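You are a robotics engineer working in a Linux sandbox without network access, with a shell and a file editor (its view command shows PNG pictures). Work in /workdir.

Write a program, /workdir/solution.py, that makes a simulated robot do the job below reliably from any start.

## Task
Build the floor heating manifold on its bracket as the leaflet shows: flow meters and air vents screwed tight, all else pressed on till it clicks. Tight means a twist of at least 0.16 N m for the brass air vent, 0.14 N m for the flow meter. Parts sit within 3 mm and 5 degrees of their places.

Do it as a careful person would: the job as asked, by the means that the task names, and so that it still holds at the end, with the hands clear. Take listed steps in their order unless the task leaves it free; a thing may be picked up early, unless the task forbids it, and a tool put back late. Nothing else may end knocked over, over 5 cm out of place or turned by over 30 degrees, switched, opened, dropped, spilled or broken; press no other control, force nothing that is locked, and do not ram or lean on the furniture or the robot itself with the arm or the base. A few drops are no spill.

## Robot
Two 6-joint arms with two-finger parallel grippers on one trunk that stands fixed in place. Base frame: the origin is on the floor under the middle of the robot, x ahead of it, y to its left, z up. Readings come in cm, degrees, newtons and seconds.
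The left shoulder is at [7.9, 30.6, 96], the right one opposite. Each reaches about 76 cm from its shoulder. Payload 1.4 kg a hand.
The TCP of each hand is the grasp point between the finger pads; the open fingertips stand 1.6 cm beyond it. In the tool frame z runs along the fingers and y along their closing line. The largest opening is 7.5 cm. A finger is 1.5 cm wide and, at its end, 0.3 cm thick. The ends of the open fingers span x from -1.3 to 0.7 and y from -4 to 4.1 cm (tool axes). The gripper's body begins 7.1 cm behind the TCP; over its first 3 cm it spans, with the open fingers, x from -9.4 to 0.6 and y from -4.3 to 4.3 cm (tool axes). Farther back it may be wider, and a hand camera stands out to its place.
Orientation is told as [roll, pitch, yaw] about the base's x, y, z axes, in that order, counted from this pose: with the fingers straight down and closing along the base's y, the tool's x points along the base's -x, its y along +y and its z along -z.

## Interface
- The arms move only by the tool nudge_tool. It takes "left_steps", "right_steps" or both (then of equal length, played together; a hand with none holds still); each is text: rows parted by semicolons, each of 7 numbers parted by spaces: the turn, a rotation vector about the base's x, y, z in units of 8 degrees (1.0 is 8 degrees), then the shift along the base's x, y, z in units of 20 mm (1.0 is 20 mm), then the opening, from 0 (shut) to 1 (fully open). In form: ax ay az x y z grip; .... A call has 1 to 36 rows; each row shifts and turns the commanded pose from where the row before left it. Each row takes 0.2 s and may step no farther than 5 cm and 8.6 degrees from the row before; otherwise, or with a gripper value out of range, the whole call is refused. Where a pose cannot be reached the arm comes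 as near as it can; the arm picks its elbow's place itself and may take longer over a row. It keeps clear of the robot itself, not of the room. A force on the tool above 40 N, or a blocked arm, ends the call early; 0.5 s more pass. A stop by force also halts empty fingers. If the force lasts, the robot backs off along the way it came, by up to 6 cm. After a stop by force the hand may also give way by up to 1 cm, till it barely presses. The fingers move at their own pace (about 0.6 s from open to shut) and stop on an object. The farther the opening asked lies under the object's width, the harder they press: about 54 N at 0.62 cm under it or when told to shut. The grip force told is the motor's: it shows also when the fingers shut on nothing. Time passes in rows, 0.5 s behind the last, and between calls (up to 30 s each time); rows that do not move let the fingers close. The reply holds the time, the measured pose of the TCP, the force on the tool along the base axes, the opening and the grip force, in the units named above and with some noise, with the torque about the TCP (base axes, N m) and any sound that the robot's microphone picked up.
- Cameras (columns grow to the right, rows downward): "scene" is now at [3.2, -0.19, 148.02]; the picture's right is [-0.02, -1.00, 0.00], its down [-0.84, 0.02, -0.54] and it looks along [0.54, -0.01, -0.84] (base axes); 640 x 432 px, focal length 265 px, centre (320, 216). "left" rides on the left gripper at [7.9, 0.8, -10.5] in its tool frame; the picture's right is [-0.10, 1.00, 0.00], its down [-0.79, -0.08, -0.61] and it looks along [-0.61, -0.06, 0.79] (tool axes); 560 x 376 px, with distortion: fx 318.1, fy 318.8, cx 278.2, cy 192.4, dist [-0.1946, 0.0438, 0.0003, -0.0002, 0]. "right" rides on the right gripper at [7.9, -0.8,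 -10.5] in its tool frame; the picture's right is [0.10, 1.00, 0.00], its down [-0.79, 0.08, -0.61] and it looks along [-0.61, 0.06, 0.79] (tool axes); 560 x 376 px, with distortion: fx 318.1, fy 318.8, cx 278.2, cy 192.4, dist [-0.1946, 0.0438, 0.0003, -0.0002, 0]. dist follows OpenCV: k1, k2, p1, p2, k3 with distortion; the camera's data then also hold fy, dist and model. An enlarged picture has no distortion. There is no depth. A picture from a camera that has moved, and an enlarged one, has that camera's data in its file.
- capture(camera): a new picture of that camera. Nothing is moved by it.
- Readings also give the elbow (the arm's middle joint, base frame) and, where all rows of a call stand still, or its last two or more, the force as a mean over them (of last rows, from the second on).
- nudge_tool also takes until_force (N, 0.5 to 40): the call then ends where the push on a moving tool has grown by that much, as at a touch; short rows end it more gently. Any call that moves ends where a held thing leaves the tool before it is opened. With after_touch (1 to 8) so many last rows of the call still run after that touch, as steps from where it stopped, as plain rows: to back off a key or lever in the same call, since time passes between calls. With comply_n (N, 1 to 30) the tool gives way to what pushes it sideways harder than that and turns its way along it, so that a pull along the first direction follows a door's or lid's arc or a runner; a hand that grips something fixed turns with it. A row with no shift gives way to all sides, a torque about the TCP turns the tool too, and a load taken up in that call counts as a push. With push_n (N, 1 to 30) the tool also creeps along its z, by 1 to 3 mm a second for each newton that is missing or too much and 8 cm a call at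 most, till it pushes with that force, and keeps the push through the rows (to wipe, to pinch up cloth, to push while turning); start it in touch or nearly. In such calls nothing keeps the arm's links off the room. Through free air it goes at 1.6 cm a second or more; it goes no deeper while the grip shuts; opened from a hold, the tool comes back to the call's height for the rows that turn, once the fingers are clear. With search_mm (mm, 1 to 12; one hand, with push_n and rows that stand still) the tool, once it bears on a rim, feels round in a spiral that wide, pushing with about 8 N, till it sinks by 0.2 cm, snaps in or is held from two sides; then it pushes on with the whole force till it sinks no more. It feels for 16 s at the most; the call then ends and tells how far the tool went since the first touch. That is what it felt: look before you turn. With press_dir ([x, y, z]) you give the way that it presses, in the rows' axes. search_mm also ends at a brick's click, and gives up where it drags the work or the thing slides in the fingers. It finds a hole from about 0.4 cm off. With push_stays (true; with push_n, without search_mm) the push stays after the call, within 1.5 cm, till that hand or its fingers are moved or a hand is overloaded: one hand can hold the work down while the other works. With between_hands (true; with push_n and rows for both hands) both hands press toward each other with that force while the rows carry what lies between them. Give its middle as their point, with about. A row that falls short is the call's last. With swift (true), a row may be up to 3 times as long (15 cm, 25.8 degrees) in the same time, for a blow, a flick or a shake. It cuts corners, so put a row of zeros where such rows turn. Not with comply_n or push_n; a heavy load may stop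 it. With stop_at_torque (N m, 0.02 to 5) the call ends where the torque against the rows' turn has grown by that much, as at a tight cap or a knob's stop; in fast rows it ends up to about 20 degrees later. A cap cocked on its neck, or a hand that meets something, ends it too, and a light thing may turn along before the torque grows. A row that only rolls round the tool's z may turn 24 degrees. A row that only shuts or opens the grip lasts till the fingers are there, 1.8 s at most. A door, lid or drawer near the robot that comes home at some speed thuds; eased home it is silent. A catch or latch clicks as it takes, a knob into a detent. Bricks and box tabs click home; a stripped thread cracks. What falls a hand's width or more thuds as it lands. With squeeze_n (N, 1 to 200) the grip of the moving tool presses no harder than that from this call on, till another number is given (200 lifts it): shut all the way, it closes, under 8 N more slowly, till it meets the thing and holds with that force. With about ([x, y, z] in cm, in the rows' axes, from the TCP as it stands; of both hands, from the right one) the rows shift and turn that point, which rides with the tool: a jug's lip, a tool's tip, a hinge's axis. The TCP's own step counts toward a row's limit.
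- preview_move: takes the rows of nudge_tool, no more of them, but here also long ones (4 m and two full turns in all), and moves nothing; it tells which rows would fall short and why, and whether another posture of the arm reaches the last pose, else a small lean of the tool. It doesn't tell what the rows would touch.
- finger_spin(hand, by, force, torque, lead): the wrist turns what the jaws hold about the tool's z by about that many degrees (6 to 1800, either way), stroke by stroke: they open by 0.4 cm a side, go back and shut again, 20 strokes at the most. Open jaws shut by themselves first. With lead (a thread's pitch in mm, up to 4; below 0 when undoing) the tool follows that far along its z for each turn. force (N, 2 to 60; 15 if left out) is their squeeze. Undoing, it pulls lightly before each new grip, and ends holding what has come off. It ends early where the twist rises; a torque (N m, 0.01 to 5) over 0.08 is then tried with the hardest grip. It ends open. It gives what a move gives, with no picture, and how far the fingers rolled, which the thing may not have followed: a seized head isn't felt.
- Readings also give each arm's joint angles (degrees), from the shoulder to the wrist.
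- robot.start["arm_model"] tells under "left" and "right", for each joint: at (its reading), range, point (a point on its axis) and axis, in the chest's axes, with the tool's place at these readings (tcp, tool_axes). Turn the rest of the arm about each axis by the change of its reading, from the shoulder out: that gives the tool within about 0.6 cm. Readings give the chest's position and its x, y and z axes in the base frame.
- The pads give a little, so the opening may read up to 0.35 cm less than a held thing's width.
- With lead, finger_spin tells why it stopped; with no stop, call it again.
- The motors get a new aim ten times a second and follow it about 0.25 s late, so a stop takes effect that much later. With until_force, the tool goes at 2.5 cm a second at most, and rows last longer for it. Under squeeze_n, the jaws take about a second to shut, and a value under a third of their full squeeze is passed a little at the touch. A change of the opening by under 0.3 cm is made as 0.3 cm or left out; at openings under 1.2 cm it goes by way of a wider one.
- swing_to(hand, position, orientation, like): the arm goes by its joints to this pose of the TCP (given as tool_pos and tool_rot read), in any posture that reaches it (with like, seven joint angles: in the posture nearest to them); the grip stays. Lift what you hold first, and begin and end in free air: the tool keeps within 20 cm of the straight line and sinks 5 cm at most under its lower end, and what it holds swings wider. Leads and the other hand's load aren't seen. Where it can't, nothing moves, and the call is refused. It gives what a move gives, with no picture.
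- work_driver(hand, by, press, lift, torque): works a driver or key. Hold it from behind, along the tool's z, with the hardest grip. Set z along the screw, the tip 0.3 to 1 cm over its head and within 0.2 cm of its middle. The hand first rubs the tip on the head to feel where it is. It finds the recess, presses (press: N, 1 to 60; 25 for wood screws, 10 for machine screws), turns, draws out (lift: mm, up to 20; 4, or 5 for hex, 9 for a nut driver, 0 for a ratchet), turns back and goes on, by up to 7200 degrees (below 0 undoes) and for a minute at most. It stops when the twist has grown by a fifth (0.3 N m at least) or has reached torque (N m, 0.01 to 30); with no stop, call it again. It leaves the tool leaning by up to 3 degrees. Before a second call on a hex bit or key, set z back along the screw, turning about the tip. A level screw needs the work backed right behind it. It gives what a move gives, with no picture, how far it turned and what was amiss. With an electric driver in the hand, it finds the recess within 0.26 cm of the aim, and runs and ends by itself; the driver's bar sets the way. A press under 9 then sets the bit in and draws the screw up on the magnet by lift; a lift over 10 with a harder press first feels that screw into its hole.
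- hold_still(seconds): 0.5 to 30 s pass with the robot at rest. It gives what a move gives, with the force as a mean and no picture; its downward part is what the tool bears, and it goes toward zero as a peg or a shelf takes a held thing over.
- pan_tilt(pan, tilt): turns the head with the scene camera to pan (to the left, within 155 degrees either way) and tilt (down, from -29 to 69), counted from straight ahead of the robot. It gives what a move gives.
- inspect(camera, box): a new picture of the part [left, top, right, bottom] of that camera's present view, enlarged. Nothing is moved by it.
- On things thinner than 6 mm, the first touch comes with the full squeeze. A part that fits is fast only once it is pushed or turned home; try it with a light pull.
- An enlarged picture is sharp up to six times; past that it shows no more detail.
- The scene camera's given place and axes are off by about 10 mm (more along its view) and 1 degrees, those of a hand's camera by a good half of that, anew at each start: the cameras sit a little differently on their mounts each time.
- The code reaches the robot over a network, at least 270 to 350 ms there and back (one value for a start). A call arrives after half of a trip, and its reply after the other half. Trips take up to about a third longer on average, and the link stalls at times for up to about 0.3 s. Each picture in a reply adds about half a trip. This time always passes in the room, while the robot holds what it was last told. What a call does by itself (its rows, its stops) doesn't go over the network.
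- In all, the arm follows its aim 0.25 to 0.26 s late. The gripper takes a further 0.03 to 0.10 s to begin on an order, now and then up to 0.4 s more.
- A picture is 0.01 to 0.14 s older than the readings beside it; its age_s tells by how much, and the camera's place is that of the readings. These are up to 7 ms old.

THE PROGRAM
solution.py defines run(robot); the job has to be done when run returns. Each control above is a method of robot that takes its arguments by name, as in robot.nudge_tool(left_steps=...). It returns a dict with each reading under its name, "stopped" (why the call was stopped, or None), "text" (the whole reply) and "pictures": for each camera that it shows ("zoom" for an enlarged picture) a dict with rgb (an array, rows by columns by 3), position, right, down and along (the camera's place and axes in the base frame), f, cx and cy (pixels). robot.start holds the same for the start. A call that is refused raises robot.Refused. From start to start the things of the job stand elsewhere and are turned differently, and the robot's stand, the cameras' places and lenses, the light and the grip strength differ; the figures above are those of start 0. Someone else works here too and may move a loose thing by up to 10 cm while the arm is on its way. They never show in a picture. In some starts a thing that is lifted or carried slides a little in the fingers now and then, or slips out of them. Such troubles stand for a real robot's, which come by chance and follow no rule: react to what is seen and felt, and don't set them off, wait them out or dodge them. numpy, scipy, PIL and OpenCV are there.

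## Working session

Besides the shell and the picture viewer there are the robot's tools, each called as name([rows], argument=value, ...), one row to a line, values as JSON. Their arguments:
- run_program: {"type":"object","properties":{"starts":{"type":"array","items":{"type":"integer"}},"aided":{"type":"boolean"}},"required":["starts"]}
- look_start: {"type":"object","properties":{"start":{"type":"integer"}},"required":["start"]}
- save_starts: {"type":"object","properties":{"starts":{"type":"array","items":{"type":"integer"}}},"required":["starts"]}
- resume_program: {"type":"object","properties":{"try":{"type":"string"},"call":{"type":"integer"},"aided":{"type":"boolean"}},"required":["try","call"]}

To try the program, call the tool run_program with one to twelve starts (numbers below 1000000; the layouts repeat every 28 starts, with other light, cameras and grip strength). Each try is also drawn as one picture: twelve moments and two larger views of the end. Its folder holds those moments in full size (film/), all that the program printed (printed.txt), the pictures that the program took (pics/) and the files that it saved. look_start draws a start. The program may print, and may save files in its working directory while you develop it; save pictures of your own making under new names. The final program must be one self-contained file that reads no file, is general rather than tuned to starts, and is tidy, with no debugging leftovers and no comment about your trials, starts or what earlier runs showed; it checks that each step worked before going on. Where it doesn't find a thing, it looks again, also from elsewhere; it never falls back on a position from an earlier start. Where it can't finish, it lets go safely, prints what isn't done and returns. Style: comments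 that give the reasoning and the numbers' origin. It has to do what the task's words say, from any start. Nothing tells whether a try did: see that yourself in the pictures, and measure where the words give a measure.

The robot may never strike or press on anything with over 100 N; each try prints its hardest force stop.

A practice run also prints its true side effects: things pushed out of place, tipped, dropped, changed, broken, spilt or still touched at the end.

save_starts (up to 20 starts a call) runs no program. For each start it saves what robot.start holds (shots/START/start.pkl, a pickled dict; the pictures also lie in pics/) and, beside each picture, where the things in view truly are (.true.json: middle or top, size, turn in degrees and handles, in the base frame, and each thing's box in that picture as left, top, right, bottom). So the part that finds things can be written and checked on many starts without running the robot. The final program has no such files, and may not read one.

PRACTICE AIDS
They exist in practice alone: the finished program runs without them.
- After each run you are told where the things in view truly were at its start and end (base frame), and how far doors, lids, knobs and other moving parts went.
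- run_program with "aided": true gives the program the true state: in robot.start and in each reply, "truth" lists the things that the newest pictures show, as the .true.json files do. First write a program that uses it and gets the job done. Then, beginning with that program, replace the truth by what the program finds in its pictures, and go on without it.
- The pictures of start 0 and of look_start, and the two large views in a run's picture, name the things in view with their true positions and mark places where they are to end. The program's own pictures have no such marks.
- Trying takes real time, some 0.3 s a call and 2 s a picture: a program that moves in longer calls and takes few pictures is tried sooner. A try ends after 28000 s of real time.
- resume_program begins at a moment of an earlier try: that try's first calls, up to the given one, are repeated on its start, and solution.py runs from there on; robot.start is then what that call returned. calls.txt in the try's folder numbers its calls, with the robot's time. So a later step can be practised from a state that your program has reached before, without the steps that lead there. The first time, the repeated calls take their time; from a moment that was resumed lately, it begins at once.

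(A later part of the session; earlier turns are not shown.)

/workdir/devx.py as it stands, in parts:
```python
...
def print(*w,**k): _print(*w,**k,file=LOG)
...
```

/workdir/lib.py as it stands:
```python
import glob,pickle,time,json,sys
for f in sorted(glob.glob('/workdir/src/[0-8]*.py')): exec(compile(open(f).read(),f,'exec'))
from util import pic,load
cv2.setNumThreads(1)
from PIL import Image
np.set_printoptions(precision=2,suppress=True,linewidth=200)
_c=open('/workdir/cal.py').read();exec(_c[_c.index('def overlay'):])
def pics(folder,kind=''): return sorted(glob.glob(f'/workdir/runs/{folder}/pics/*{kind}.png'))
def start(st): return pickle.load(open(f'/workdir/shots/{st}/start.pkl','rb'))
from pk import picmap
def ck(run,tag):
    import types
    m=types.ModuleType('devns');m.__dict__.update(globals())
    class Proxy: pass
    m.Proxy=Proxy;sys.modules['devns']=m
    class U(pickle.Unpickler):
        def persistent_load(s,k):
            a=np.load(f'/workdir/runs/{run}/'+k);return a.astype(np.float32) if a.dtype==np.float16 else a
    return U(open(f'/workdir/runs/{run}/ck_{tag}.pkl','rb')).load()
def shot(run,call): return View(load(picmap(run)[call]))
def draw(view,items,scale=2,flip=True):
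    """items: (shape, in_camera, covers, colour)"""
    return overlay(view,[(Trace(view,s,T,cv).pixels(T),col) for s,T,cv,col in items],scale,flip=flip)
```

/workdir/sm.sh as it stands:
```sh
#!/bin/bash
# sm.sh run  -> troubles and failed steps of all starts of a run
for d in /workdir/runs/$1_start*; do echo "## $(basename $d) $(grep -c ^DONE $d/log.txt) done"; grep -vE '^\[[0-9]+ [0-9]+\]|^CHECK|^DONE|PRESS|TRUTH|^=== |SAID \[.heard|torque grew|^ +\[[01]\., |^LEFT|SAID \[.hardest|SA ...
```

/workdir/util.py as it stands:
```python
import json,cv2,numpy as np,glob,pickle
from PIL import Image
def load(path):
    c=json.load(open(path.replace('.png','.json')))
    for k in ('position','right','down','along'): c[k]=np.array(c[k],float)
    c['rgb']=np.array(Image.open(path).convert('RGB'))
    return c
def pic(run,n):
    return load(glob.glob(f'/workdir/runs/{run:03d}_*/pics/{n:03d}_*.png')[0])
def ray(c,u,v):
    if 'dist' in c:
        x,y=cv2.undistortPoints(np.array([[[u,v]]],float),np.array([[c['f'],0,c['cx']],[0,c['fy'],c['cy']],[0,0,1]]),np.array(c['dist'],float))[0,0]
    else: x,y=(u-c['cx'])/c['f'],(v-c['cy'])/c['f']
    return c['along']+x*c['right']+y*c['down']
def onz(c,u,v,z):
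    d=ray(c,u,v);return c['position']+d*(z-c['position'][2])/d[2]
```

run_program(starts=[72,89,90,91,92,93,94,95,96,97,98,99], aided=true)

```text
start 72: the program ran to its end; ended at 2641 s after 1163 calls; force stops 3, the hardest at 40 N; side effects: none; picture: runs/057_start72/film.png
truly, at the start (base frame, cm): red flow bar middle [53.8, 36.1, 78.3], turned 10.0 degrees; blue return bar middle [55.1, 28.2, 78.3], turned 10.0 degrees; flow meter middle [66.5, -24.9, 78.6], turned -101.0 degrees; flow meter middle [65.4, -30.8, 78.6], turned -101.0 degrees; flow meter middle [64.3, -36.7, 78.6], turned -101.0 degrees; red locking collar middle [43.8, 7.3, 74.9], turned -94.0 degrees; red locking collar middle [44.2, -2.6, 74.9], turned -64.0 degrees; red locking collar middle [40.7, -9.8, 74.9], turned -65.0 degrees; brass air vent middle [60.6, -23.7, 78.3], turned -101.0 degrees; brass air vent middle [58.4, -35.5, 78.3], turned -101.0 degrees; white valve head middle [42.4, -20.2, 76.7], turned -108.0 degrees; white valve head middle [41.6, -29.8, 76.7], turned -70.0 degrees; white valve head middle [42.1, -36.0, 76.7], turned -89.0 degrees; red thermometer middle [54.3, -22.5, 75.8], turned -101.0 degrees; blue thermometer middle [52.0, -34.3, 75.8], turned -101.0 degrees; drilled parts block middle [59.3, -29.6, 75.1], turned -101.0 degrees
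truly, at the end (base frame, cm): red flow bar middle [62.5, -0.8, 84.3], turned -90.0 degrees; blue return bar middle [52.5, -0.8, 80.3], turned -90.0 degrees; flow meter middle [62.5, -7.0, 89.0], turned -62.0 degrees; flow meter middle [62.5, -1.5, 89.0], turned -93.0 degrees; flow meter middle [62.5, 4.0, 89.0], turned -89.0 degrees; red locking collar middle [62.5, -7.0, 87.9], turned 143.0 degrees; red locking collar middle [62.5, -1.5, 87.9], turned -67.0 degrees; red locking collar middle [62.5, 4.0, 87.9], turned -56.0 degrees; brass air vent middle [62.5, -13.3, 88.7], turned -71.0 degrees; brass air vent middle [52.5, -13.3, 84.7], turned 150.0 degrees; white valve head middle [52.6, 4.0, 84.9], turned -74.0 degrees; white valve head middle [52.5, -1.5, 84.8], turned 4.0 degrees; white valve head middle [52.4, -7.1, 84.9], turned -53.0 degrees; red thermometer middle [62.5, 10.3, 87.5], turned -101.0 degrees; blue thermometer middle [52.5, 10.3, 83.5], turned -132.0 degrees; bar rest middle [54.9, 31.8, 75.3], turned -82.0 degrees
LEFT [] t 2640.6

start 89: the program ran to its end; ended at 3194 s after 1144 calls; force stops 0; side effects: heat head on the floor; picture: runs/057_start89/film.png
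truly, at the start (base frame, cm): red flow bar middle [54.1, 33.0, 78.3], turned -6.0 degrees; blue return bar middle [53.3, 25.0, 78.3], turned -6.0 degrees; flow meter middle [64.8, -25.0, 78.6], turned -81.0 degrees; flow meter middle [65.7, -31.0, 78.6], turned -81.0 degrees; flow meter middle [66.6, -36.9, 78.6], turned -81.0 degrees; red locking collar middle [39.6, 8.2, 74.9], turned -91.0 degrees; red locking collar middle [45.1, -14.2, 74.9], turned -80.0 degrees; red locking collar middle [43.9, -1.6, 74.9], turned -109.0 degrees; brass air vent middle [58.8, -25.9, 78.3], turned -81.0 degrees; brass air vent middle [60.6, -37.8, 78.3], turned -81.0 degrees; white valve head middle [44.4, -21.7, 76.7], turned -109.0 degrees; white valve head middle [42.2, -29.9, 76.7], turned -81.0 degrees; white valve head middle [40.8, -39.0, 76.7], turned -89.0 degrees; red thermometer middle [52.4, -26.9, 75.8], turned -81.0 degrees; blue thermometer middle [54.2, -38.8, 75.8], turned -81.0 degrees; drilled parts block middle [59.5, -31.9, 75.1], turned -81.0 degrees
truly, at the end (base frame, cm): red flow bar middle [62.5, -0.8, 84.3], turned -90.0 degrees; blue return bar middle [52.5, -0.8, 80.3], turned -90.0 degrees; flow meter middle [62.5, -1.5, 89.0], turned 0.0 degrees; flow meter middle [62.5, 4.0, 89.0], turned -36.0 degrees; flow meter middle [71.7, -36.3, 76.2], turned -92.0 degrees; red locking collar middle [62.5, 4.0, 87.9], turned -78.0 degrees; red locking collar middle [62.5, -1.5, 87.9], turned -42.0 degrees; red locking collar middle [45.3, 4.8, 75.7], turned 67.0 degrees; brass air vent middle [62.5, -13.3, 88.7], turned -76.0 degrees; brass air vent middle [52.4, -13.3, 84.7], turned -87.0 degrees; white valve head middle [52.5, -1.5, 84.8],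 turned -58.0 degrees; white valve head middle [52.5, 4.0, 84.9], turned -44.0 degrees; white valve head middle [50.3, -97.5, 2.0], turned 162.0 degrees; red thermometer middle [62.5, 10.3, 87.5], turned -57.0 degrees; blue thermometer middle [52.6, 10.3, 83.5], turned -73.0 degrees; bar rest middle [54.5, 28.9, 75.3], turned -96.0 degrees
LEFT [('flow meter', 'right socket'), ('collar', 'right meter'), ('valve head', 'right boss')] t 3194.2

start 90: the program ran to its end; ended at 4148 s after 1443 calls; force stops 0; side effects: heat head on the floor; heat head on the floor; picture: runs/057_start90/film.png
truly, at the start (base frame, cm): red flow bar middle [55.5, 31.1, 78.3], turned -5.0 degrees; blue return bar middle [54.8, 23.1, 78.3], turned -5.0 degrees; flow meter middle [68.9, -24.3, 78.6], turned -94.0 degrees; flow meter middle [68.5, -30.3, 78.6], turned -94.0 degrees; flow meter middle [68.0, -36.3, 78.6], turned -94.0 degrees; red locking collar middle [41.7, 4.5, 74.9], turned -114.0 degrees; red locking collar middle [45.9, -1.7, 74.9], turned -81.0 degrees; red locking collar middle [42.1, -12.8, 74.9], turned -69.0 degrees; brass air vent middle [62.9, -23.9, 78.3], turned -94.0 degrees; brass air vent middle [62.0, -35.8, 78.3], turned -94.0 degrees; white valve head middle [41.3, -20.8, 76.7], turned -81.0 degrees; white valve head middle [48.1, -29.2, 76.7], turned -70.0 degrees; white valve head middle [41.3, -39.6, 76.7], turned -79.0 degrees; red thermometer middle [56.5, -23.4, 75.8], turned -94.0 degrees; blue thermometer middle [55.5, -35.3, 75.8], turned -94.0 degrees; drilled parts block middle [62.2, -29.8, 75.1], turned -94.0 degrees
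truly, at the end (base frame, cm): red flow bar middle [62.5, -0.8, 84.3], turned -90.0 degrees; blue return bar middle [52.5, -0.8, 80.3], turned -90.0 degrees; flow meter middle [87.6, -12.4, 77.5], turned -69.0 degrees; flow meter middle [62.5, 4.0, 89.0], turned -49.0 degrees; flow meter middle [62.5, -1.5, 89.0], turned -86.0 degrees; red locking collar middle [62.5, 4.0, 87.9], turned -168.0 degrees; red locking collar middle [45.9, -1.7, 74.9], turned -81.0 degrees; red locking collar middle [62.5, -1.5, 87.9], turned -34.0 degrees; brass air vent middle [52.5, -13.3, 84.7], turned -66.0 degrees; brass air vent middle [62.5, -13.3, 88.7], turned -88.0 degrees; white valve head middle [52.5, 4.0, 84.8], turned -80.0 degrees; red thermometer middle [62.5, 10.3, 87.5], turned -111.0 degrees; blue thermometer middle [52.5, 10.3, 83.5], turned -55.0 degrees; bar rest middle [55.9, 27.1, 75.3], turned -95.0 degrees
LEFT [('flow meter', 'right socket'), ('collar', 'right meter'), ('valve head', 'middle boss'), ('valve head', 'right boss')] t 4148.0

start 91: the program ran to its end; ended at 2358 s after 1001 calls; force stops 2, the hardest at 43 N; side effects: none; picture: runs/057_start91/film.png
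truly, at the start (base frame, cm): red flow bar middle [48.5, 21.2, 78.3], turned 4.0 degrees; blue return bar middle [49.0, 13.2, 78.3], turned 4.0 degrees; flow meter middle [66.2, -32.8, 78.6], turned -105.0 degrees; flow meter middle [64.6, -38.6, 78.6], turned -105.0 degrees; red locking collar middle [46.2, 1.0, 74.9], turned -59.0 degrees; red locking collar middle [45.6, -7.5, 74.9], turned -102.0 degrees; red locking collar middle [39.5, -3.9, 74.9], turned -86.0 degrees; brass air vent middle [60.4, -31.3, 78.3], turned -105.0 degrees; brass air vent middle [57.3, -42.9, 78.3], turned -105.0 degrees; white valve head middle [43.1, -20.9, 76.7], turned -116.0 degrees; white valve head middle [41.1, -33.7, 76.7], turned -73.0 degrees; white valve head middle [42.4, -40.9, 76.7], turned -87.0 degrees; red thermometer middle [54.1, -29.7, 75.8], turned -105.0 degrees; blue thermometer middle [51.0, -41.3, 75.8], turned -105.0 degrees; drilled parts block middle [58.6, -37.1, 75.1], turned -105.0 degrees; bar rest middle [49.5, 17.3, 75.3], turned -86.0 degrees
truly, at the end (base frame, cm): red flow bar middle [62.5, -5.8, 84.3], turned -90.0 degrees; blue return bar middle [52.5, -5.8, 80.3], turned -90.0 degrees; flow meter middle [62.5, -12.0, 89.0], turned -67.0 degrees; flow meter middle [62.5, -1.0, 89.0], turned -28.0 degrees; flow meter middle [62.5, -6.5, 89.0], turned -63.0 degrees; red locking collar middle [62.5, -12.0, 87.9], turned -59.0 degrees; red locking collar middle [62.5, -6.5, 87.9], turned -86.0 degrees; red locking collar middle [62.5, -1.0, 87.9], turned -85.0 degrees; brass air vent middle [52.5, -18.3, 84.7], turned 168.0 degrees; brass air vent middle [62.5, -18.3, 88.7], turned -100.0 degrees; white valve head middle [52.4, -12.0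, 84.9], turned -100.0 degrees; white valve head middle [52.5, -1.0, 84.9], turned -36.0 degrees; white valve head middle [52.5, -6.5, 84.9], turned -50.0 degrees; red thermometer middle [62.5, 5.3, 87.5], turned -110.0 degrees; blue thermometer middle [52.5, 5.3, 83.5], turned 6.0 degrees; bar rest middle [49.5, 17.3, 75.3], turned -86.0 degrees
LEFT [] t 2357.6

start 92: the program ran to its end; ended at 3105 s after 1191 calls; force stops 0; side effects: heat head on the floor; heat head on the floor; picture: runs/057_start92/film.png
truly, at the start (base frame, cm): red flow bar middle [49.7, 32.8, 78.3], turned 1.0 degrees; blue return bar middle [49.8, 24.8, 78.3], turned 1.0 degrees; flow meter middle [66.3, -24.1, 78.6], turned -96.0 degrees; flow meter middle [65.7, -30.1, 78.6], turned -96.0 degrees; flow meter middle [65.1, -36.1, 78.6], turned -96.0 degrees; red locking collar middle [40.2, 5.5, 74.9], turned -72.0 degrees; red locking collar middle [43.1, -0.6, 74.9], turned -80.0 degrees; red locking collar middle [41.8, -8.6, 74.9], turned -77.0 degrees; brass air vent middle [60.3, -23.5, 78.3], turned -96.0 degrees; brass air vent middle [59.2, -35.5, 78.3], turned -96.0 degrees; white valve head middle [45.3, -19.6, 76.7], turned -119.0 degrees; white valve head middle [42.7, -27.4, 76.7], turned -80.0 degrees; white valve head middle [41.6, -36.7, 76.7], turned -65.0 degrees; red thermometer middle [53.9, -22.9, 75.8], turned -96.0 degrees; blue thermometer middle [52.7, -34.9, 75.8], turned -96.0 degrees; drilled parts block middle [59.5, -29.5, 75.1], turned -96.0 degrees
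truly, at the end (base frame, cm): red flow bar middle [62.5, -0.8, 84.3], turned -90.0 degrees; blue return bar middle [52.5, -0.8, 80.3], turned -90.0 degrees; flow meter middle [62.5, -7.0, 89.0], turned -143.0 degrees; flow meter middle [62.5, 4.0, 89.0], turned -28.0 degrees; flow meter middle [62.5, -1.5, 89.0], turned -66.0 degrees; red locking collar middle [62.5, 4.0, 87.9], turned -140.0 degrees; red locking collar middle [62.5, -7.0, 87.9], turned -99.0 degrees; red locking collar middle [62.5, -1.5, 87.9], turned -63.0 degrees; brass air vent middle [62.4, -13.3, 88.7], turned -79.0 degrees; brass air vent middle [52.5, -13.3, 84.7], turned -129.0 degrees; white valve head middle [52.5, 4.0, 84.8], turned -69.0 degrees; red thermometer middle [62.6, 10.3, 87.5], turned -96.0 degrees; blue thermometer middle [52.5, 10.3, 83.5], turned -97.0 degrees; bar rest middle [51.1, 28.4, 75.3], turned -90.0 degrees
LEFT [('valve head', 'middle boss'), ('valve head', 'right boss')] t 3104.6

start 93: the program ran to its end; ended at 3170 s after 1175 calls; force stops 0; side effects: heat head on the floor; picture: runs/057_start93/film.png
truly, at the start (base frame, cm): red flow bar middle [55.0, 34.0, 78.3], turned -6.0 degrees; blue return bar middle [54.1, 26.0, 78.3], turned -6.0 degrees; flow meter middle [63.5, -22.8, 78.6], turned -78.0 degrees; flow meter middle [64.8, -28.6, 78.6], turned -78.0 degrees; flow meter middle [66.0, -34.5, 78.6], turned -78.0 degrees; red locking collar middle [42.8, 13.6, 74.9], turned -94.0 degrees; red locking collar middle [44.9, 5.9, 74.9], turned -113.0 degrees; red locking collar middle [46.0, -9.1, 74.9], turned -101.0 degrees; brass air vent middle [57.6, -24.0, 78.3], turned -78.0 degrees; brass air vent middle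 [60.1, -35.8, 78.3], turned -78.0 degrees; white valve head middle [41.2, -20.8, 76.7], turned -102.0 degrees; white valve head middle [44.3, -29.8, 76.7], turned -86.0 degrees; white valve head middle [41.0, -40.0, 76.7], turned -89.0 degrees; red thermometer middle [51.3, -25.4, 75.8], turned -78.0 degrees; blue thermometer middle [53.8, -37.1, 75.8], turned -78.0 degrees; bar rest middle [55.3, 29.9, 75.3], turned -96.0 degrees
truly, at the end (base frame, cm): red flow bar middle [62.5, -0.8, 84.3], turned -90.0 degrees; blue return bar middle [52.5, -0.8, 80.3], turned -90.0 degrees; flow meter middle [62.5, -1.5, 89.0], turned -71.0 degrees; flow meter middle [62.5, 4.0, 89.0], turned -52.0 degrees; flow meter middle [71.0, -26.6, 75.2], turned -160.0 degrees; red locking collar middle [41.6, 13.5, 75.7], turned -154.0 degrees; red locking collar middle [62.5, 4.0, 87.9], turned -168.0 degrees; red locking collar middle [62.5, -1.5, 87.9], turned -116.0 degrees; brass air vent middle [62.5, -13.3, 88.7], turned 4.0 degrees; brass air vent middle [52.5, -13.3, 84.7], turned -78.0 degrees; white valve head middle [52.5, 4.0, 84.9], turned -50.0 degrees; white valve head middle [52.4, -1.5, 84.9], turned -53.0 degrees; red thermometer middle [62.5, 10.3, 87.5], turned -93.0 degrees; blue thermometer middle [52.6, 10.3, 83.5], turned -4.0 degrees; bar rest middle [55.3, 29.9, 75.3], turned -96.0 degrees
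LEFT [('flow meter', 'right socket'), ('collar', 'right meter'), ('valve head', 'right boss')] t 3169.4

start 94: the program ran to its end; ended at 2719 s after 1072 calls; force stops 0; side effects: heat head on the floor; picture: runs/057_start94/film.png
truly, at the start (base frame, cm): red flow bar middle [55.9, 29.3, 78.3], turned -7.0 degrees; blue return bar middle [54.9, 21.4, 78.3], turned -7.0 degrees; flow meter middle [64.4, -25.8, 78.6], turned -69.0 degrees; flow meter middle [66.5, -31.4, 78.6], turned -69.0 degrees; flow meter middle [68.7, -37.0, 78.6], turned -69.0 degrees; red locking collar middle [44.8, 6.8, 74.9], turned -77.0 degrees; red locking collar middle [46.4, -3.1, 74.9], turned -91.0 degrees; red locking collar middle [44.0, -13.1, 74.9], turned -115.0 degrees; brass air vent middle [58.8, -28.0, 78.3], turned -69.0 degrees; white valve head middle [45.0, -23.4, 76.7], turned -92.0 degrees; white valve head middle [44.7, -30.4, 76.7], turned -100.0 degrees; white valve head middle [45.1, -38.9, 76.7], turned -108.0 degrees; red thermometer middle [52.7, -30.3, 75.8], turned -69.0 degrees; bar rest middle [56.2, 25.3, 75.3], turned -97.0 degrees; drilled parts block middle [60.7, -33.7, 75.1], turned -69.0 degrees
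truly, at the end (base frame, cm): red flow bar middle [62.5, -0.8, 84.3], turned -90.0 degrees; blue return bar middle [52.5, -0.8, 80.3], turned -90.0 degrees; flow meter middle [62.5, -1.5, 89.0], turned -14.0 degrees; flow meter middle [62.5, 4.0, 89.0], turned -41.0 degrees; flow meter middle [62.5, -7.0, 89.0], turned -2.0 degrees; red locking collar middle [62.5, 4.0, 87.9], turned -79.0 degrees; red locking collar middle [62.5, -7.0, 87.9], turned -83.0 degrees; red locking collar middle [62.5, -1.5, 87.9], turned -101.0 degrees; brass air vent middle [52.5, -13.3, 84.7], turned 110.0 degrees; brass air vent middle [62.5, -13.3, 88.7], turned -60.0 degrees; white valve head middle [52.5, -1.5, 84.8], turned -91.0 degrees; white valve head middle [52.5, 4.0, 84.9], turned -72.0 degrees; red thermometer middle [62.5, 10.3, 87.5], turned -49.0 degrees; blue thermometer middle [52.5, 10.3, 83.5], turned -92.0 degrees; bar rest middle [56.2, 25.3, 75.3], turned -97.0 degrees
LEFT [('valve head', 'right boss')] t 2719.1

start 95: the program ran to its end; ended at 3686 s after 1408 calls; force stops 0; side effects: heat head on the floor; picture: runs/057_start95/film.png
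truly, at the start (base frame, cm): red flow bar middle [46.1, 24.1, 78.3], turned 21.0 degrees; blue return bar middle [49.0, 16.6, 78.3], turned 21.0 degrees; flow meter middle [58.6, -26.8, 78.6], turned -94.0 degrees; flow meter middle [58.2, -32.8, 78.6], turned -94.0 degrees; flow meter middle [57.9, -38.7, 78.6], turned -94.0 degrees; red locking collar middle [40.6, 3.5, 74.9], turned -59.0 degrees; red locking collar middle [40.3, -6.7, 74.9], turned -96.0 degrees; red locking collar middle [37.8, -13.7, 74.9], turned -86.0 degrees; brass air vent middle [52.6, -26.4, 78.3], turned -94.0 degrees; brass air vent middle [51.9, -38.4, 78.3], turned -94.0 degrees; white valve head middle [35.5, -22.5, 76.7], turned -78.0 degrees; white valve head middle [38.6, -33.6, 76.7], turned -79.0 degrees; white valve head middle [38.0, -43.7, 76.7], turned -79.0 degrees; red thermometer middle [46.1, -26.0, 75.8], turned -94.0 degrees; blue thermometer middle [45.4, -37.9, 75.8], turned -94.0 degrees; drilled parts block middle [52.0, -32.4, 75.1], turned -94.0 degrees
truly, at the end (base frame, cm): red flow bar middle [57.5, -5.8, 84.3], turned -90.0 degrees; blue return bar middle [47.5, -5.8, 80.3], turned -90.0 degrees; flow meter middle [57.5, -6.5, 89.0], turned -70.0 degrees; flow meter middle [57.5, -1.0, 89.0], turned -46.0 degrees; flow meter middle [57.5, -12.0, 89.0], turned -77.0 degrees; red locking collar middle [57.5, -12.0, 87.9], turned -52.0 degrees; red locking collar middle [57.5, -6.5, 87.9], turned -63.0 degrees; red locking collar middle [57.5, -1.0, 87.9], turned -62.0 degrees; brass air vent middle [57.5, -18.3, 88.7], turned -94.0 degrees; brass air vent middle [47.5, -18.3, 84.7], turned -144.0 degrees; white valve head middle [47.5, -1.0, 84.9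], turned -83.0 degrees; white valve head middle [47.5, -6.5, 84.8], turned -79.0 degrees; red thermometer middle [57.5, 5.3, 87.5], turned 66.0 degrees; blue thermometer middle [47.5, 5.3, 83.5], turned -65.0 degrees; drilled parts block middle [52.1, -32.4, 75.1], turned -94.0 degrees; bar rest middle [48.2, 20.7, 75.3], turned -70.0 degrees
LEFT [('valve head', 'right boss')] t 3685.8

start 96: the program ran to its end; ended at 3296 s after 1307 calls; force stops 9, the hardest at 48 N; side effects: none; picture: runs/057_start96/film.png
truly, at the start (base frame, cm): red flow bar middle [49.2, 32.1, 78.3], turned -1.0 degrees; blue return bar middle [49.0, 24.1, 78.3], turned -1.0 degrees; flow meter middle [65.9, -25.8, 78.6], turned -88.0 degrees; flow meter middle [66.2, -31.8, 78.6], turned -88.0 degrees; flow meter middle [66.4, -37.8, 78.6], turned -88.0 degrees; red locking collar middle [44.7, 13.1, 74.9], turned -116.0 degrees; red locking collar middle [44.7, 4.8, 74.9], turned -74.0 degrees; red locking collar middle [44.3, -15.8, 74.9], turned -120.0 degrees; brass air vent middle [59.9, -26.0, 78.3], turned -88.0 degrees; brass air vent middle [60.4, -38.0, 78.3], turned -88.0 degrees; white valve head middle [41.4, -23.0, 76.7], turned -88.0 degrees; white valve head middle [46.7, -30.3, 76.7], turned -80.0 degrees; white valve head middle [46.7, -39.4, 76.7], turned -76.0 degrees; red thermometer middle [53.4, -26.3, 75.8], turned -88.0 degrees; blue thermometer middle [53.9, -38.3, 75.8], turned -88.0 degrees; bar rest middle [49.9, 28.1, 75.3], turned -91.0 degrees
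truly, at the end (base frame, cm): red flow bar middle [62.5, -0.8, 84.3], turned -90.0 degrees; blue return bar middle [52.5, -0.8, 80.3], turned -90.0 degrees; flow meter middle [62.5, -7.0, 89.0], turned 87.0 degrees; flow meter middle [62.5, 4.0, 89.0], turned 31.0 degrees; flow meter middle [62.5, -1.5, 89.0], turned -61.0 degrees; red locking collar middle [62.5, 4.0, 87.9], turned -139.0 degrees; red locking collar middle [62.5, -7.0, 87.9], turned -83.0 degrees; red locking collar middle [62.5, -1.5, 87.9], turned -65.0 degrees; brass air vent middle [62.5, -13.3, 88.7], turned -5.0 degrees; brass air vent middle [52.5, -13.3, 84.7], turned 169.0 degrees; white valve head middle [52.5, 4.0, 84.8], turned -89.0 degrees; white valve head middle [52.4, -1.6, 84.9], turned -151.0 degrees; red thermometer middle [62.5, 10.3, 87.5], turned -41.0 degrees; blue thermometer middle [52.5, 10.3, 83.5], turned -73.0 degrees; bar rest middle [49.9, 28.1, 75.3], turned -91.0 degrees
LEFT [('valve head', 'right boss')] t 3296.3

start 97: the program ran to its end; ended at 3325 s after 1345 calls; force stops 0; side effects: heat head is still touched; picture: runs/057_start97/film.png
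truly, at the start (base frame, cm): red flow bar middle [52.4, 23.5, 78.3], turned 18.0 degrees; blue return bar middle [54.9, 15.9, 78.3], turned 18.0 degrees; flow meter middle [67.1, -28.8, 78.6], turned -102.0 degrees; flow meter middle [65.9, -34.7, 78.6], turned -102.0 degrees; red locking collar middle [45.0, 3.7, 74.9], turned -67.0 degrees; red locking collar middle [44.6, -7.7, 74.9], turned -82.0 degrees; red locking collar middle [44.3, -2.4, 74.9], turned -92.0 degrees; brass air vent middle [61.2, -27.6, 78.3], turned -102.0 degrees; white valve head middle [40.3, -20.1, 76.7], turned -74.0 degrees; white valve head middle [45.4, -26.4, 76.7], turned -94.0 degrees; white valve head middle [41.7, -40.3, 76.7], turned -66.0 degrees; red thermometer middle [54.9, -26.2, 75.8], turned -102.0 degrees; blue thermometer middle [52.4, -38.0, 75.8], turned -102.0 degrees; drilled parts block middle [59.8, -33.4, 75.1], turned -102.0 degrees; bar rest middle [54.4, 20.0, 75.3], turned -72.0 degrees
truly, at the end (base frame, cm): red flow bar middle [62.5, -5.8, 84.3], turned -90.0 degrees; blue return bar middle [52.5, -5.8, 80.3], turned -90.0 degrees; flow meter middle [62.5, -6.5, 89.0], turned -58.0 degrees; flow meter middle [62.5, -12.0, 89.0], turned 131.0 degrees; flow meter middle [62.5, -1.0, 89.0], turned -90.0 degrees; red locking collar middle [62.5, -1.0, 87.9], turned -10.0 degrees; red locking collar middle [62.5, -6.5, 87.9], turned -91.0 degrees; red locking collar middle [62.5, -12.0, 87.9], turned -159.0 degrees; brass air vent middle [62.4, -18.3, 88.7], turned -89.0 degrees; brass air vent middle [52.5, -18.3, 84.7], turned 78.0 degrees; white valve head middle [52.5, -6.5, 84.8], turned -43.0 degrees; white valve head middle [52.5, -1.0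, 84.9], turned -15.0 degrees; red thermometer middle [62.6, 5.3, 87.5], turned -123.0 degrees; blue thermometer middle [52.6, 5.3, 83.5], turned -139.0 degrees; drilled parts block middle [59.7, -33.4, 75.1], turned -102.0 degrees
LEFT [('valve head', 'right boss')] t 3324.5

start 98: the program ran to its end; ended at 3991 s after 1347 calls; force stops 0; side effects: heat vent on the floor; heat meter on the floor; heat head on the floor; picture: runs/057_start98/film.png
truly, at the start (base frame, cm): red flow bar middle [48.9, 29.2, 78.3], turned 10.0 degrees; blue return bar middle [50.3, 21.3, 78.3], turned 10.0 degrees; flow meter middle [66.5, -29.6, 78.6], turned -101.0 degrees; flow meter middle [65.3, -35.5, 78.6], turned -101.0 degrees; flow meter middle [64.2, -41.4, 78.6], turned -101.0 degrees; red locking collar middle [44.0, 11.6, 74.9], turned -78.0 degrees; red locking collar middle [41.3, 1.5, 74.9], turned -125.0 degrees; red locking collar middle [45.1, -15.2, 74.9], turned -106.0 degrees; brass air vent middle [60.6, -28.5, 78.3], turned -101.0 degrees; brass air vent middle [58.3, -40.2, 78.3], turned -101.0 degrees; white valve head middle [43.7, -21.0, 76.7], turned -91.0 degrees; white valve head middle [40.6, -27.2, 76.7], turned -106.0 degrees; white valve head middle [42.7, -40.5, 76.7], turned -102.0 degrees; red thermometer middle [54.2, -27.2, 75.8], turned -101.0 degrees; blue thermometer middle [51.9, -39.0, 75.8], turned -101.0 degrees; bar rest middle [50.3, 25.4, 75.3], turned -80.0 degrees
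truly, at the end (base frame, cm): red flow bar middle [62.5, -0.8, 84.3], turned -90.0 degrees; blue return bar middle [52.5, -0.7, 80.3], turned -90.0 degrees; flow meter middle [62.5, -1.5, 89.0], turned -65.0 degrees; flow meter middle [62.5, 4.0, 89.0], turned -118.0 degrees; flow meter middle [65.3, -53.6, 1.2], turned 163.0 degrees; red locking collar middle [62.5, -1.5, 87.9], turned -80.0 degrees; red locking collar middle [62.5, 4.0, 87.9], turned -125.0 degrees; red locking collar middle [45.1, -15.2, 74.9], turned -106.0 degrees; brass air vent middle [62.5, -13.3, 88.7], turned -64.0 degrees; brass air vent middle [59.6, -76.6, 1.7], turned -152.0 degrees; white valve head middle [52.5, 4.0, 84.8], turned -53.0 degrees; white valve head middle [52.5, -1.5, 84.8], turned -33.0 degrees; white valve head middle [80.5, -75.4, 2.0], turned -5.0 degrees; red thermometer middle [62.5, 10.3, 87.5], turned 63.0 degrees; blue thermometer middle [52.5, 10.3, 83.5], turned -126.0 degrees; bar rest middle [50.3, 25.4, 75.3], turned -80.0 degrees
LEFT [('flow meter', 'right socket'), ('air vent', 'blue bar'), ('collar', 'right meter'), ('valve head', 'right boss')] t 3991.1

start 99: the program ran to its end; ended at 2640 s after 1133 calls; force stops 1, the hardest at 41 N; side effects: none; picture: runs/057_start99/film.png
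truly, at the start (base frame, cm): red flow bar middle [52.2, 30.7, 78.3], turned -5.0 degrees; blue return bar middle [51.5, 22.8, 78.3], turned -5.0 degrees; flow meter middle [64.9, -29.6, 78.6], turned -97.0 degrees; flow meter middle [64.2, -35.6, 78.6], turned -97.0 degrees; flow meter middle [63.5, -41.5, 78.6], turned -97.0 degrees; red locking collar middle [42.0, 7.5, 74.9], turned -73.0 degrees; red locking collar middle [45.9, 0.3, 74.9], turned -85.0 degrees; red locking collar middle [42.2, -8.1, 74.9], turned -93.0 degrees; brass air vent middle [58.9, -28.9, 78.3], turned -97.0 degrees; brass air vent middle [57.5, -40.8, 78.3], turned -97.0 degrees; white valve head middle [53.1, -20.3, 76.7], turned -58.0 degrees; white valve head middle [40.8, -27.6, 76.7], turned -107.0 degrees; white valve head middle [43.6, -35.9, 76.7], turned -77.0 degrees; red thermometer middle [52.5, -28.2, 75.8], turned -97.0 degrees; blue thermometer middle [51.1, -40.1, 75.8], turned -97.0 degrees; bar rest middle [52.6, 26.7, 75.3], turned -95.0 degrees
truly, at the end (base frame, cm): red flow bar middle [62.5, -0.8, 84.3], turned -90.0 degrees; blue return bar middle [52.5, -0.8, 80.3], turned -90.0 degrees; flow meter middle [62.5, -1.5, 89.0], turned -65.0 degrees; flow meter middle [62.5, -7.0, 89.0], turned 94.0 degrees; flow meter middle [62.5, 4.0, 89.0], turned -88.0 degrees; red locking collar middle [62.5, 4.0, 87.9], turned -136.0 degrees; red locking collar middle [62.5, -1.5, 87.9], turned -65.0 degrees; red locking collar middle [62.5, -7.0, 87.9], turned -9.0 degrees; brass air vent middle [62.6, -13.3, 88.7], turned -31.0 degrees; brass air vent middle [52.4, -13.3, 84.7], turned 65.0 degrees; white valve head middle [52.5, -7.0, 84.9], turned -74.0 degrees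; white valve head middle [52.5, -1.5, 84.9], turned -59.0 degrees; white valve head middle [52.5, 4.0, 84.9], turned -39.0 degrees; red thermometer middle [62.4, 10.3, 87.5], turned -89.0 degrees; blue thermometer middle [52.6, 10.3, 83.5], turned -88.0 degrees; bar rest middle [52.6, 26.7, 75.3], turned -94.0 degrees
LEFT [] t 2640.0
```

```bash
cd /workdir; grep -h UNSURE runs/057_*/log.txt | awk '{print $4}' | sort -n | tr '\n' ' '; echo; ./sm.sh 057 150 | head -230
```

```text
0.69 0.69 0.73 0.73 0.74 0.76 0.76 0.78 0.78 0.79 0.79 0.79 0.79 0.8 0.8 0.8 0.8 0.81 0.81 0.81 0.82 0.82 0.83 0.83 
## 057_start72 15 done
EMULATED DROP blue bar from [58.   28.26 90.24] tumble 15
blue bar, front rail: the blue bar has left the fingers
EMULATED DROP red bar from [54.03 36.14 89.97] tumble 15
red bar, rear rail: the red bar has left the fingers
EMULATED DROP flow meter from [ 66.03 -20.64  88.75] tumble 15
   ( right arm stopped in row 13 (right hand): the arm was blocked )
   [358] SAID ['stopped in row 1 (right hand): the force on the tool passed its limit at 40 N (the readings are from after the stop)']
flow meter, right socket: right arm stopped in row 1 (right hand): the force on the tool passed its limit at 40 N (the readings are from after the sto
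   [362] SAID ['stopped in row 6 (right hand): the force on the tool passed its limit at 40 N (the readings are from after the stop)']
EMULATED DROP air vent from [ 59.06 -35.23  87.66] tumble 0
air vent, red bar: the air vent has left the fingers
   [651] SAID ['stopped in row 1 (right hand): the force on the tool passed its limit at 40 N (the readings are from after the stop)']
air vent, blue bar: right arm stopped in row 1 (right hand): the force on the tool passed its limit at 40 N (the readings are from after the stop)
collar, left meter: the collar is not where it was
EMULATED DROP collar from [40.31 -0.2  85.33] tumble 0
collar, left meter: the collar has left the fingers
EMULATED DROP collar from [42.36 -0.72 83.82] tumble 15
collar, right meter: the collar has left the fingers
## 057_start89 12 done
EMULATED DROP flow meter from [ 60.   -23.46  86.48] tumble 30
flow meter, middle socket: the flow meter has left the fingers
EMULATED DROP flow meter from [ 64.59 -36.93  86.55] tumble 0
flow meter, right socket: the flow meter has left the fingers
      2 flow meter, right socket: no hand can bring the flow meter to its place
FAILED 4 flow meter 137 s [62.5, -1.5] t0 z85.8
flow meter, right socket: the fingers shut to 0.1 cm on the flow meter
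flow meter, right socket: the fingers shut to 0.0 cm on the flow meter
flow meter, right socket: no hand can bring the flow meter to its place
FAILED 4 flow meter 120 s [62.5, -1.5] t0 z85.8
      2 flow meter, right socket: no hand can bring the flow meter to its place
flow meter, right socket: the fingers shut to 0.0 cm on the flow meter
FAILED 4 flow meter 123 s [62.5, -1.5] t0 z85.8
EMULATED DROP collar from [41.7  -1.88 85.19] tumble 0
collar, middle meter: the collar has left the fingers
EMULATED DROP valve head from [ 38.64 -39.3   90.45] tumble 0
valve head, left boss: the valve head has left the fingers
      3 valve head, right boss: no valve head is in sight
FAILED 12 valve head 250 s [52.5, -1.5] t0 z82.1
      3 valve head, right boss: no valve head is in sight
FAILED 12 valve head 358 s [52.5, -1.5] t0 z82.1
      2 valve head, right boss: no valve head is in sight
valve head, right boss: no hand can bring the valve head to its place
FAILED 12 valve head 263 s [52.5, -1.5] t0 z82.1
## 057_start90 11 done
EMULATED DROP flow meter from [ 69.38 -31.01  86.36] tumble 15
flow meter, left socket: the flow meter has left the fingers
EMULATED DROP flow meter from [ 71.54 -22.5   86.33] tumble 15
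flow meter, right socket: the flow meter has left the fingers
      2 flow meter, right socket: no flow meter is in sight
FAILED 4 flow meter 286 s [62.5, -1.5] t0 z85.8
EMULATED DROP air vent from [ 61.24 -21.46  84.86] tumble 0
air vent, blue bar: the air vent has left the fingers
      3 flow meter, right socket: no flow meter is in sight
FAILED 4 flow meter 191 s [62.5, -1.5] t0 z85.8
      3 flow meter, right socket: no flow meter is in sight
FAILED 4 flow meter 280 s [62.5, -1.5] t0 z85.8
EMULATED DROP collar from [43.26  5.33 89.8 ] tumble 0
collar, left meter: the collar has left the fingers
EMULATED DROP valve head from [ 40.79 -25.2   90.68] tumble 15
valve head, left boss: the valve head has left the fingers
EMULATED DROP valve head from [ 49.44 -27.69  83.94] tumble 0
valve head, middle boss: the valve head has left the fingers
      2 valve head, middle boss: no valve head is in sight
FAILED 11 valve head 350 s 
      3 valve head, middle boss: no valve head is in sight
FAILED 11 valve head 482 s 
      3 valve head, middle boss: no valve head is in sight
FAILED 11 valve head 477 s 
## 057_start91 15 done
EMULATED DROP air vent from [ 61.42 -28.16  84.93] tumble 15
air vent, blue bar: the air vent has left the fingers
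   [563] SAID ['stopped in row 1 (right hand): the force on the tool passed its limit at 40 N (the readings are from after the stop)']
air vent, blue bar: right arm stopped in row 1 (right hand): the force on the tool passed its limit at 40 N (the readings are from after the stop)
   [589] SAID ['stopped in row 2 (right hand): the force on the tool passed its limit at 43 N (the readings are from after the stop)']
air vent, blue bar: right arm stopped in row 2 (right hand): the force on the tool passed its limit at 43 N (the readings are from after the stop)
FAILED 6 air vent 215 s [62.5, -18.3] t0 z85.8
EMULATED DROP blue thermometer from [ 54.39 -40.07  90.77] tumble 0
blue thermometer, blue bar: the blue thermometer has left the fingers
blue thermometer, blue bar: no hand can bring the blue thermometer to its place
## 057_start92 13 done
EMULATED DROP red bar from [52.9  27.17 90.11] tumble 15
red bar, rear rail: the red bar has left the fingers
EMULATED DROP flow meter from [ 66.77 -28.33  89.55] tumble 30
flow meter, right socket: the flow meter has left the fingers
flow meter, right socket: no hand can bring the flow meter to its place
EMULATED DROP air vent from [ 59.62 -36.99  89.42] tumble 30
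air vent, red bar: the air vent has left the fingers
EMULATED DROP collar from [40.59  2.87 93.72] tumble 15
collar, left meter: the collar has left the fingers
EMULATED DROP collar from [43.21 -3.26 83.07] tumble 15
collar, right meter: the collar has left the fingers
EMULATED DROP valve head from [ 45.96 -23.83  88.37] tumble 15
valve head, left boss: the valve head has left the fingers
EMULATED DROP valve head from [ 39.69 -38.89  88.5 ] tumble 30
valve head, middle boss: the valve head has left the fingers
valve head, middle boss: no valve head is in sight
valve head, middle boss: no hand can bring the valve head to its place
FAILED 11 valve head 207 s [52.5, 4.0] t1 z82.1
      3 valve head, middle boss: no hand can bring the valve head to its place
FAILED 11 valve head 311 s [52.5, 4.0] t1 z82.1
      2 valve head, middle boss: no hand can bring the valve head to its place
valve head, middle boss: the valve head is not where it was
FAILED 11 valve head 180 s [52.5, 4.0] t1 z82.1
## 057_start93 12 done
EMULATED DROP flow meter from [ 68.24 -39.45  88.61] tumble 30
flow meter, right socket: the flow meter has left the fingers
      2 flow meter, right socket: no hand can bring the flow meter to its place
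FAILED 4 flow meter 124 s [62.5, -1.5] t0 z85.8
EMULATED DROP air vent from [ 60.05 -33.78  85.34] tumble 30
air vent, blue bar: the air vent has left the fingers
      3 flow meter, right socket: no hand can bring the flow meter to its place
FAILED 4 flow meter 66 s [62.5, -1.5] t0 z85.8
      3 flow meter, right socket: no hand can bring the flow meter to its place
FAILED 4 flow meter 84 s [62.5, -1.5] t0 z85.8
EMULATED DROP collar from [41.36  7.17 93.78] tumble 0
collar, left meter: the collar has left the fingers
EMULATED DROP valve head from [ 42.32 -21.44  90.52] tumble 15
valve head, right boss: the valve head has left the fingers
valve head, right boss: no valve head is in sight
valve head, right boss: no hand can bring the valve head to its place
FAILED 12 valve head 234 s [52.4, -1.5] t2 z82.1
valve head, right boss: no valve head is in sight
      2 valve head, right boss: the valve head is out of this grip's reach now
FAILED 12 valve head 307 s [52.4, -1.5] t2 z82.1
      2 valve head, right boss: the valve head is not where it was
valve head, right boss: no valve head is in sight
FAILED 12 valve head 304 s [52.4, -1.5] t2 z82.1
EMULATED DROP red thermometer from [ 53.42 -28.44  84.76] tumble 30
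red thermometer, red bar: the red thermometer has left the fingers
EMULATED DROP blue thermometer from [ 55.   -39.69  90.75] tumble 15
blue thermometer, blue bar: the blue thermometer has left the fingers
## 057_start94 14 done
EMULATED DROP red bar from [58.06 27.92 90.02] tumble 0
red bar, rear rail: the red bar has left the fingers
EMULATED DROP air vent from [ 60.42 -27.45  89.18] tumble 15
air vent, red bar: the air vent has left the fingers
EMULATED DROP valve head from [ 44.11 -23.27  86.25] tumble 15
valve head, left boss: the valve head has left the fingers
EMULATED DROP valve head from [ 40.68 -20.25  85.96] tumble 0
valve head, right boss: the valve head has left the fingers
valve head, right boss: the valve head is out of this grip's reach now
valve head, right boss: the valve head is not where it was
FAILED 12 valve head 161 s [52.5, -1.5] t0 z82.1
valve head, right boss: no valve head is in sight
valve head, right boss: no hand can bring the valve head to its place
valve head, right boss: the valve head is out of this grip's reach now
FAILED 12 valve head 203 s [52.5, -1.5] t0 z82.1
valve head, right boss: the valve head is out of this grip's reach now
      2 valve head, right boss: no hand can bring the valve head to its place
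FAILED 12 valve head 102 s [52.5, -1.5] t0 z82.1
## 057_start95 14 done
EMULATED DROP blue bar from [51.09 13.54 90.08] tumble 15
blue bar, front rail: the blue bar has left the fingers
blue bar, front rail: left arm cannot reach [51.8 11.6 80.7]
blue bar, front rail: no hand can bring the blue bar to its place
FAILED 0 blue bar 390 s [49.0, 16.6] t90 z76.4
blue bar, front rail: left arm stopped in row 15 (left hand): the held thing left the tool
EMULATED DROP collar from [41.96 -9.19 87.49] tumble 15
collar, middle meter: the collar has left the fingers
collar, middle meter: the collar is not where it was
   [911] SAID ["right hand out of reach, approached as far as the arm can: row 11 (row 11: the arm would meet the robot's body; short by 0.3 cm and 0.
valve head, left boss: right arm fell short of a row
   [914] SAID ["right hand out of reach, approached as far as the arm can: row 1 (row 1: the arm would meet the robot's body; short by 0.5 cm and 1.0 
EMULATED DROP valve head from [ 39.99 -23.35  87.71] tumble 15
valve head, left boss: the valve head has left the fingers
EMULATED DROP valve head from [ 35.83 -27.58  80.6 ] tumble 30
valve head, right boss: the valve head has left the fingers
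valve head, right boss: the valve head is not where it was
valve head, right boss: no valve head is in sight
FAILED 12 valve head 278 s [47.5, -6.5] t0 z82.1
valve head, right boss: no valve head is in sight
valve head, right boss: the valve head is out of this grip's reach now
valve head, right boss: no valve head is in sight
FAILED 12 valve head 368 s [47.5, -6.5] t0 z82.1
      2 valve head, right boss: no valve head is in sight
valve head, right boss: the valve head is out of this grip's reach now
FAILED 12 valve head 297 s [47.5, -6.5] t0 z82.1
EMULATED DROP red thermometer from [ 46.48 -28.53  91.6 ] tumble 30
red thermometer, red bar: the red thermometer has left the fingers
EMULATED DROP blue thermometer from [ 45.53 -39.24  90.92] tumble 30
blue thermometer, blue bar: the blue thermometer has left the fingers
## 057_start96 14 done
EMULATED DROP flow meter from [ 67.58 -26.37  89.11] tumble 15
flow meter, left socket: the flow meter has left the fingers
   [359] SAID ['stopped in row 1 (right hand): the force on the tool passed its limit at 40 N (the readings are from after the stop)']
flow meter, right socket: right arm stopped in row 1 (right hand): the force on the tool passed its limit at 40 N (the readings are from after the sto
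EMULATED DROP air vent from [ 60.12 -36.64  85.28] tumble 15
air vent, blue bar: the air vent has left the fingers
air vent, blue bar: right arm stopped in row 5 (right hand): the held thing left the tool
air vent, blue bar: right arm stays 1.6 cm off its aim
FAILED 6 air vent 303 s [62.5, -13.3] t0 z85.8
   [719] SAID ['stopped in row 2 (right hand): the force on the tool passed its limit at 42 N (the readings are from after the stop)']
air vent, blue bar: right arm stopped in row 2 (right hand): the force on the tool passed its limit at 42 N (the readings are from after the stop)
EMULATED DROP valve head from [ 48.74 -30.81  89.67] tumble 15
valve head, left boss: the valve head has left the fingers
EMULATED DROP valve head from [ 46.3  -40.04  88.12] tumble 15
valve head, middle boss: the valve head has left the fingers
valve head, middle boss: right arm stopped in row 4 (right hand): the held thing left the tool
valve head, right boss: no hand can bring the valve head to its place
   [1105] SAID ['stopped in row 6 (right hand): the force on the tool passed its limit at 41 N (the readings are from after the stop)']
valve head, right boss: right arm stopped in row 6 (right hand): the force on the tool passed its limit at 41 N (the readings are from after the stop)
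   [1121] SAID ['stopped in row 6 (right hand): the force on the tool passed its limit at 45 N (the readings are from after the stop)']
valve head, right boss: right arm stopped in row 6 (right hand): the force on the tool passed its limit at 45 N (the readings are from after the stop)
FAILED 12 valve head 121 s [52.4, -1.6] t4 z82.1
   [1139] SAID ['stopped in row 6 (right hand): the force on the tool passed its limit at 44 N (the readings are from after the stop)']
valve head, right boss: right arm stopped in row 6 (right hand): the force on the tool passed its limit at 44 N (the readings are from after the stop)
   [1155] SAID ['stopped in row 7 (right hand): the force on the tool passed its limit at 45 N (the readings are from after the stop)']
valve head, right boss: right arm stopped in row 7 (right hand): the force on the tool passed its limit at 45 N (the readings are from after the stop)
   [1173] SAID ['stopped in row 7 (right hand): the force on the tool passed its limit at 48 N (the readings are from after the stop)']
valve head, right boss: right arm stopped in row 7 (right hand): the force on the tool passed its limit at 48 N (the readings are from after the stop)
FAILED 12 valve head 179 s [52.4, -1.6] t4 z82.1
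   [1189] SAID ['stopped in row 7 (right hand): the force on the tool passed its limit at 45 N (the readings are from after the stop)']
valve head, right boss: right arm stopped in row 7 (right hand): the force on the tool passed its limit at 45 N (the readings are from after the stop)
   [1205] SAID ['stopped in row 8 (right hand): the force on the tool passed its limit at 48 N (the readings are from after the stop)']
valve head, right boss: right arm stopped in row 8 (right hand): the force on the tool passed its limit at 48 N (the readings are from after the stop)
valve head, right boss: no hand can bring the valve head to its place
FAILED 12 valve head 162 s [52.4, -1.6] t4 z82.1
EMULATED DROP red thermometer from [ 54.01 -26.82  88.34] tumble 15
red thermometer, red bar: the red thermometer has left the fingers
## 057_start97 14 done
EMULATED DROP blue bar from [55.9  13.6  89.96] tumble 0
blue bar, front rail: the blue bar has left the fingers
blue bar, front rail: left arm stopped in row 5 (left hand): the held thing left the tool
EMULATED DROP flow meter from [ 65.86 -36.58  87.87] tumble 0
flow meter, left socket: the flow meter has left the fingers
EMULATED DROP air vent from [ 59.82 -38.54  89.01] tumble 15
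air vent, red bar: the air vent has left the fingers
EMULATED DROP collar from [45.49  2.27 87.46] tumble 0
collar, left meter: the collar has left the fingers
```

```bash
cd /workdir; ./sm.sh 057 150 | tail -n +231 | grep -v "SAID" | head -50; cat > t83.py <<'E'
from lib import *
import re,os
n=0
for r in sorted(glob.glob('runs/0*_*')):
    if not os.path.exists(r+'/sends.pkl') or not os.path.exists(r+'/log.txt'): continue
    log=open(r+'/log.txt').read()
    hits=re.findall(r'\[(\d+)\] SAID.*row (\d+).*left the tool',log)
    if not hits: continue
    S={s['call']:s for s in pickle.load(open(r+'/sends.pkl','rb'))}
    for c,row in hits:
        s=S.get(int(c))
        if not s or 'emulate_drop' in s['caller']: continue
        print(r[5:],c,'row',row,'of',len(s['aims']),s['held'],np.round(s['pos'],1),[x for x in s['caller'] if x not in('send','follow','move','_travel2')])
E
python t83.py | cut -c1-170
```

```text
EMULATED DROP collar from [44.65 -4.36 85.32] tumble 15
collar, right meter: the collar has left the fingers
EMULATED DROP valve head from [ 38.73 -20.44  87.77] tumble 30
valve head, left boss: the valve head has left the fingers
valve head, right boss: no valve head is in sight
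valve head, right boss: the valve head is not where it was
valve head, right boss: no valve head is in sight
FAILED 12 valve head 191 s [52.5, -6.5] t1 z82.1
valve head, right boss: the valve head is not where it was
      2 valve head, right boss: no hand can bring the valve head to its place
FAILED 12 valve head 147 s [52.5, -6.5] t1 z82.1
      3 valve head, right boss: no hand can bring the valve head to its place
FAILED 12 valve head 76 s [52.5, -6.5] t1 z82.1
EMULATED DROP red thermometer from [ 55.16 -26.01  84.31] tumble 30
red thermometer, red bar: the red thermometer has left the fingers
red thermometer, red bar: the red thermometer is not where it was
EMULATED DROP blue thermometer from [ 52.23 -39.22  88.3 ] tumble 0
blue thermometer, blue bar: the blue thermometer has left the fingers
## 057_start98 11 done
EMULATED DROP flow meter from [ 67.99 -41.63  90.21] tumble -30
flow meter, left socket: the flow meter has left the fingers
      3 flow meter, right socket: no flow meter is in sight
FAILED 4 flow meter 205 s [62.5, -1.5] t0 z85.8
EMULATED DROP air vent from [ 59.98 -39.39  88.9 ] tumble 0
air vent, red bar: the air vent has left the fingers
air vent, blue bar: no air vent is in sight
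air vent, blue bar: right arm fell short of a row
air vent, blue bar: right arm fell short of a row
FAILED 6 air vent 35 s [62.5, -13.3] t0 z85.8
flow meter, right socket: right arm fell short of a row
flow meter, right socket: right arm fell short of a row
flow meter, right socket: no flow meter is in sight
FAILED 4 flow meter 124 s [62.5, -1.5] t0 z85.8
air vent, blue bar: no air vent is in sight
air vent, blue bar: right arm fell short of a row
air vent, blue bar: no air vent is in sight
FAILED 6 air vent 198 s [62.5, -13.3] t0 z85.8
      3 flow meter, right socket: no flow meter is in sight
FAILED 4 flow meter 291 s [62.5, -1.5] t0 z85.8
      2 air vent, blue bar: no air vent is in sight
air vent, blue bar: right arm fell short of a row
FAILED 6 air vent 201 s [62.5, -13.3] t0 z85.8
EMULATED DROP valve head from [ 45.05 -39.78  87.5 ] tumble 0
valve head, right boss: the valve head has left the fingers
valve head, right boss: the valve head is not where it was
valve head, right boss: no valve head is in sight
FAILED 12 valve head 321 s [52.5, -1.5] t1 z82.1
valve head, right boss: no valve head is in sight
valve head, right boss: right arm fell short of a row
valve head, right boss: no valve head is in sight
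049_start68 55 row 4 of 4 red bar [51.2 32.  84.4] ['bring', 'lift', '_move']
051_start60 678 row 12 of 26 collar [43.7  0.8 98.1] ['mount', 'bring', 'travel']
051_start72 174 row 9 of 28 flow meter [ 65.  -10.7  95.2] ['free_hands', 'put', 'travel']
051_start73 276 row 5 of 11 None [63.  -2.1 86.4] ['do_step', 'mount', 'screw', 'turn']
051_start73 335 row 5 of 11 None [62.6 -2.  86.3] ['do_step', 'mount', 'screw', 'turn']
051_start86 63 row 4 of 4 red bar [50.5 31.5 84.2] ['mount', 'bring', 'lift']
057_start95 258 row 15 of 46 blue bar [49.2 21.2 97.2] ['bring', 'travel']
057_start96 624 row 5 of 18 air vent [ 58.  -35.   85.6] ['put', 'travel']
057_start96 1047 row 4 of 4 valve head [ 44.7 -32.4  79.2] ['mount', 'bring', 'lift']
057_start97 132 row 5 of 5 blue bar [50.7 -7.  79.9] ['_do_step', 'do_step', 'mount', 'press']
```

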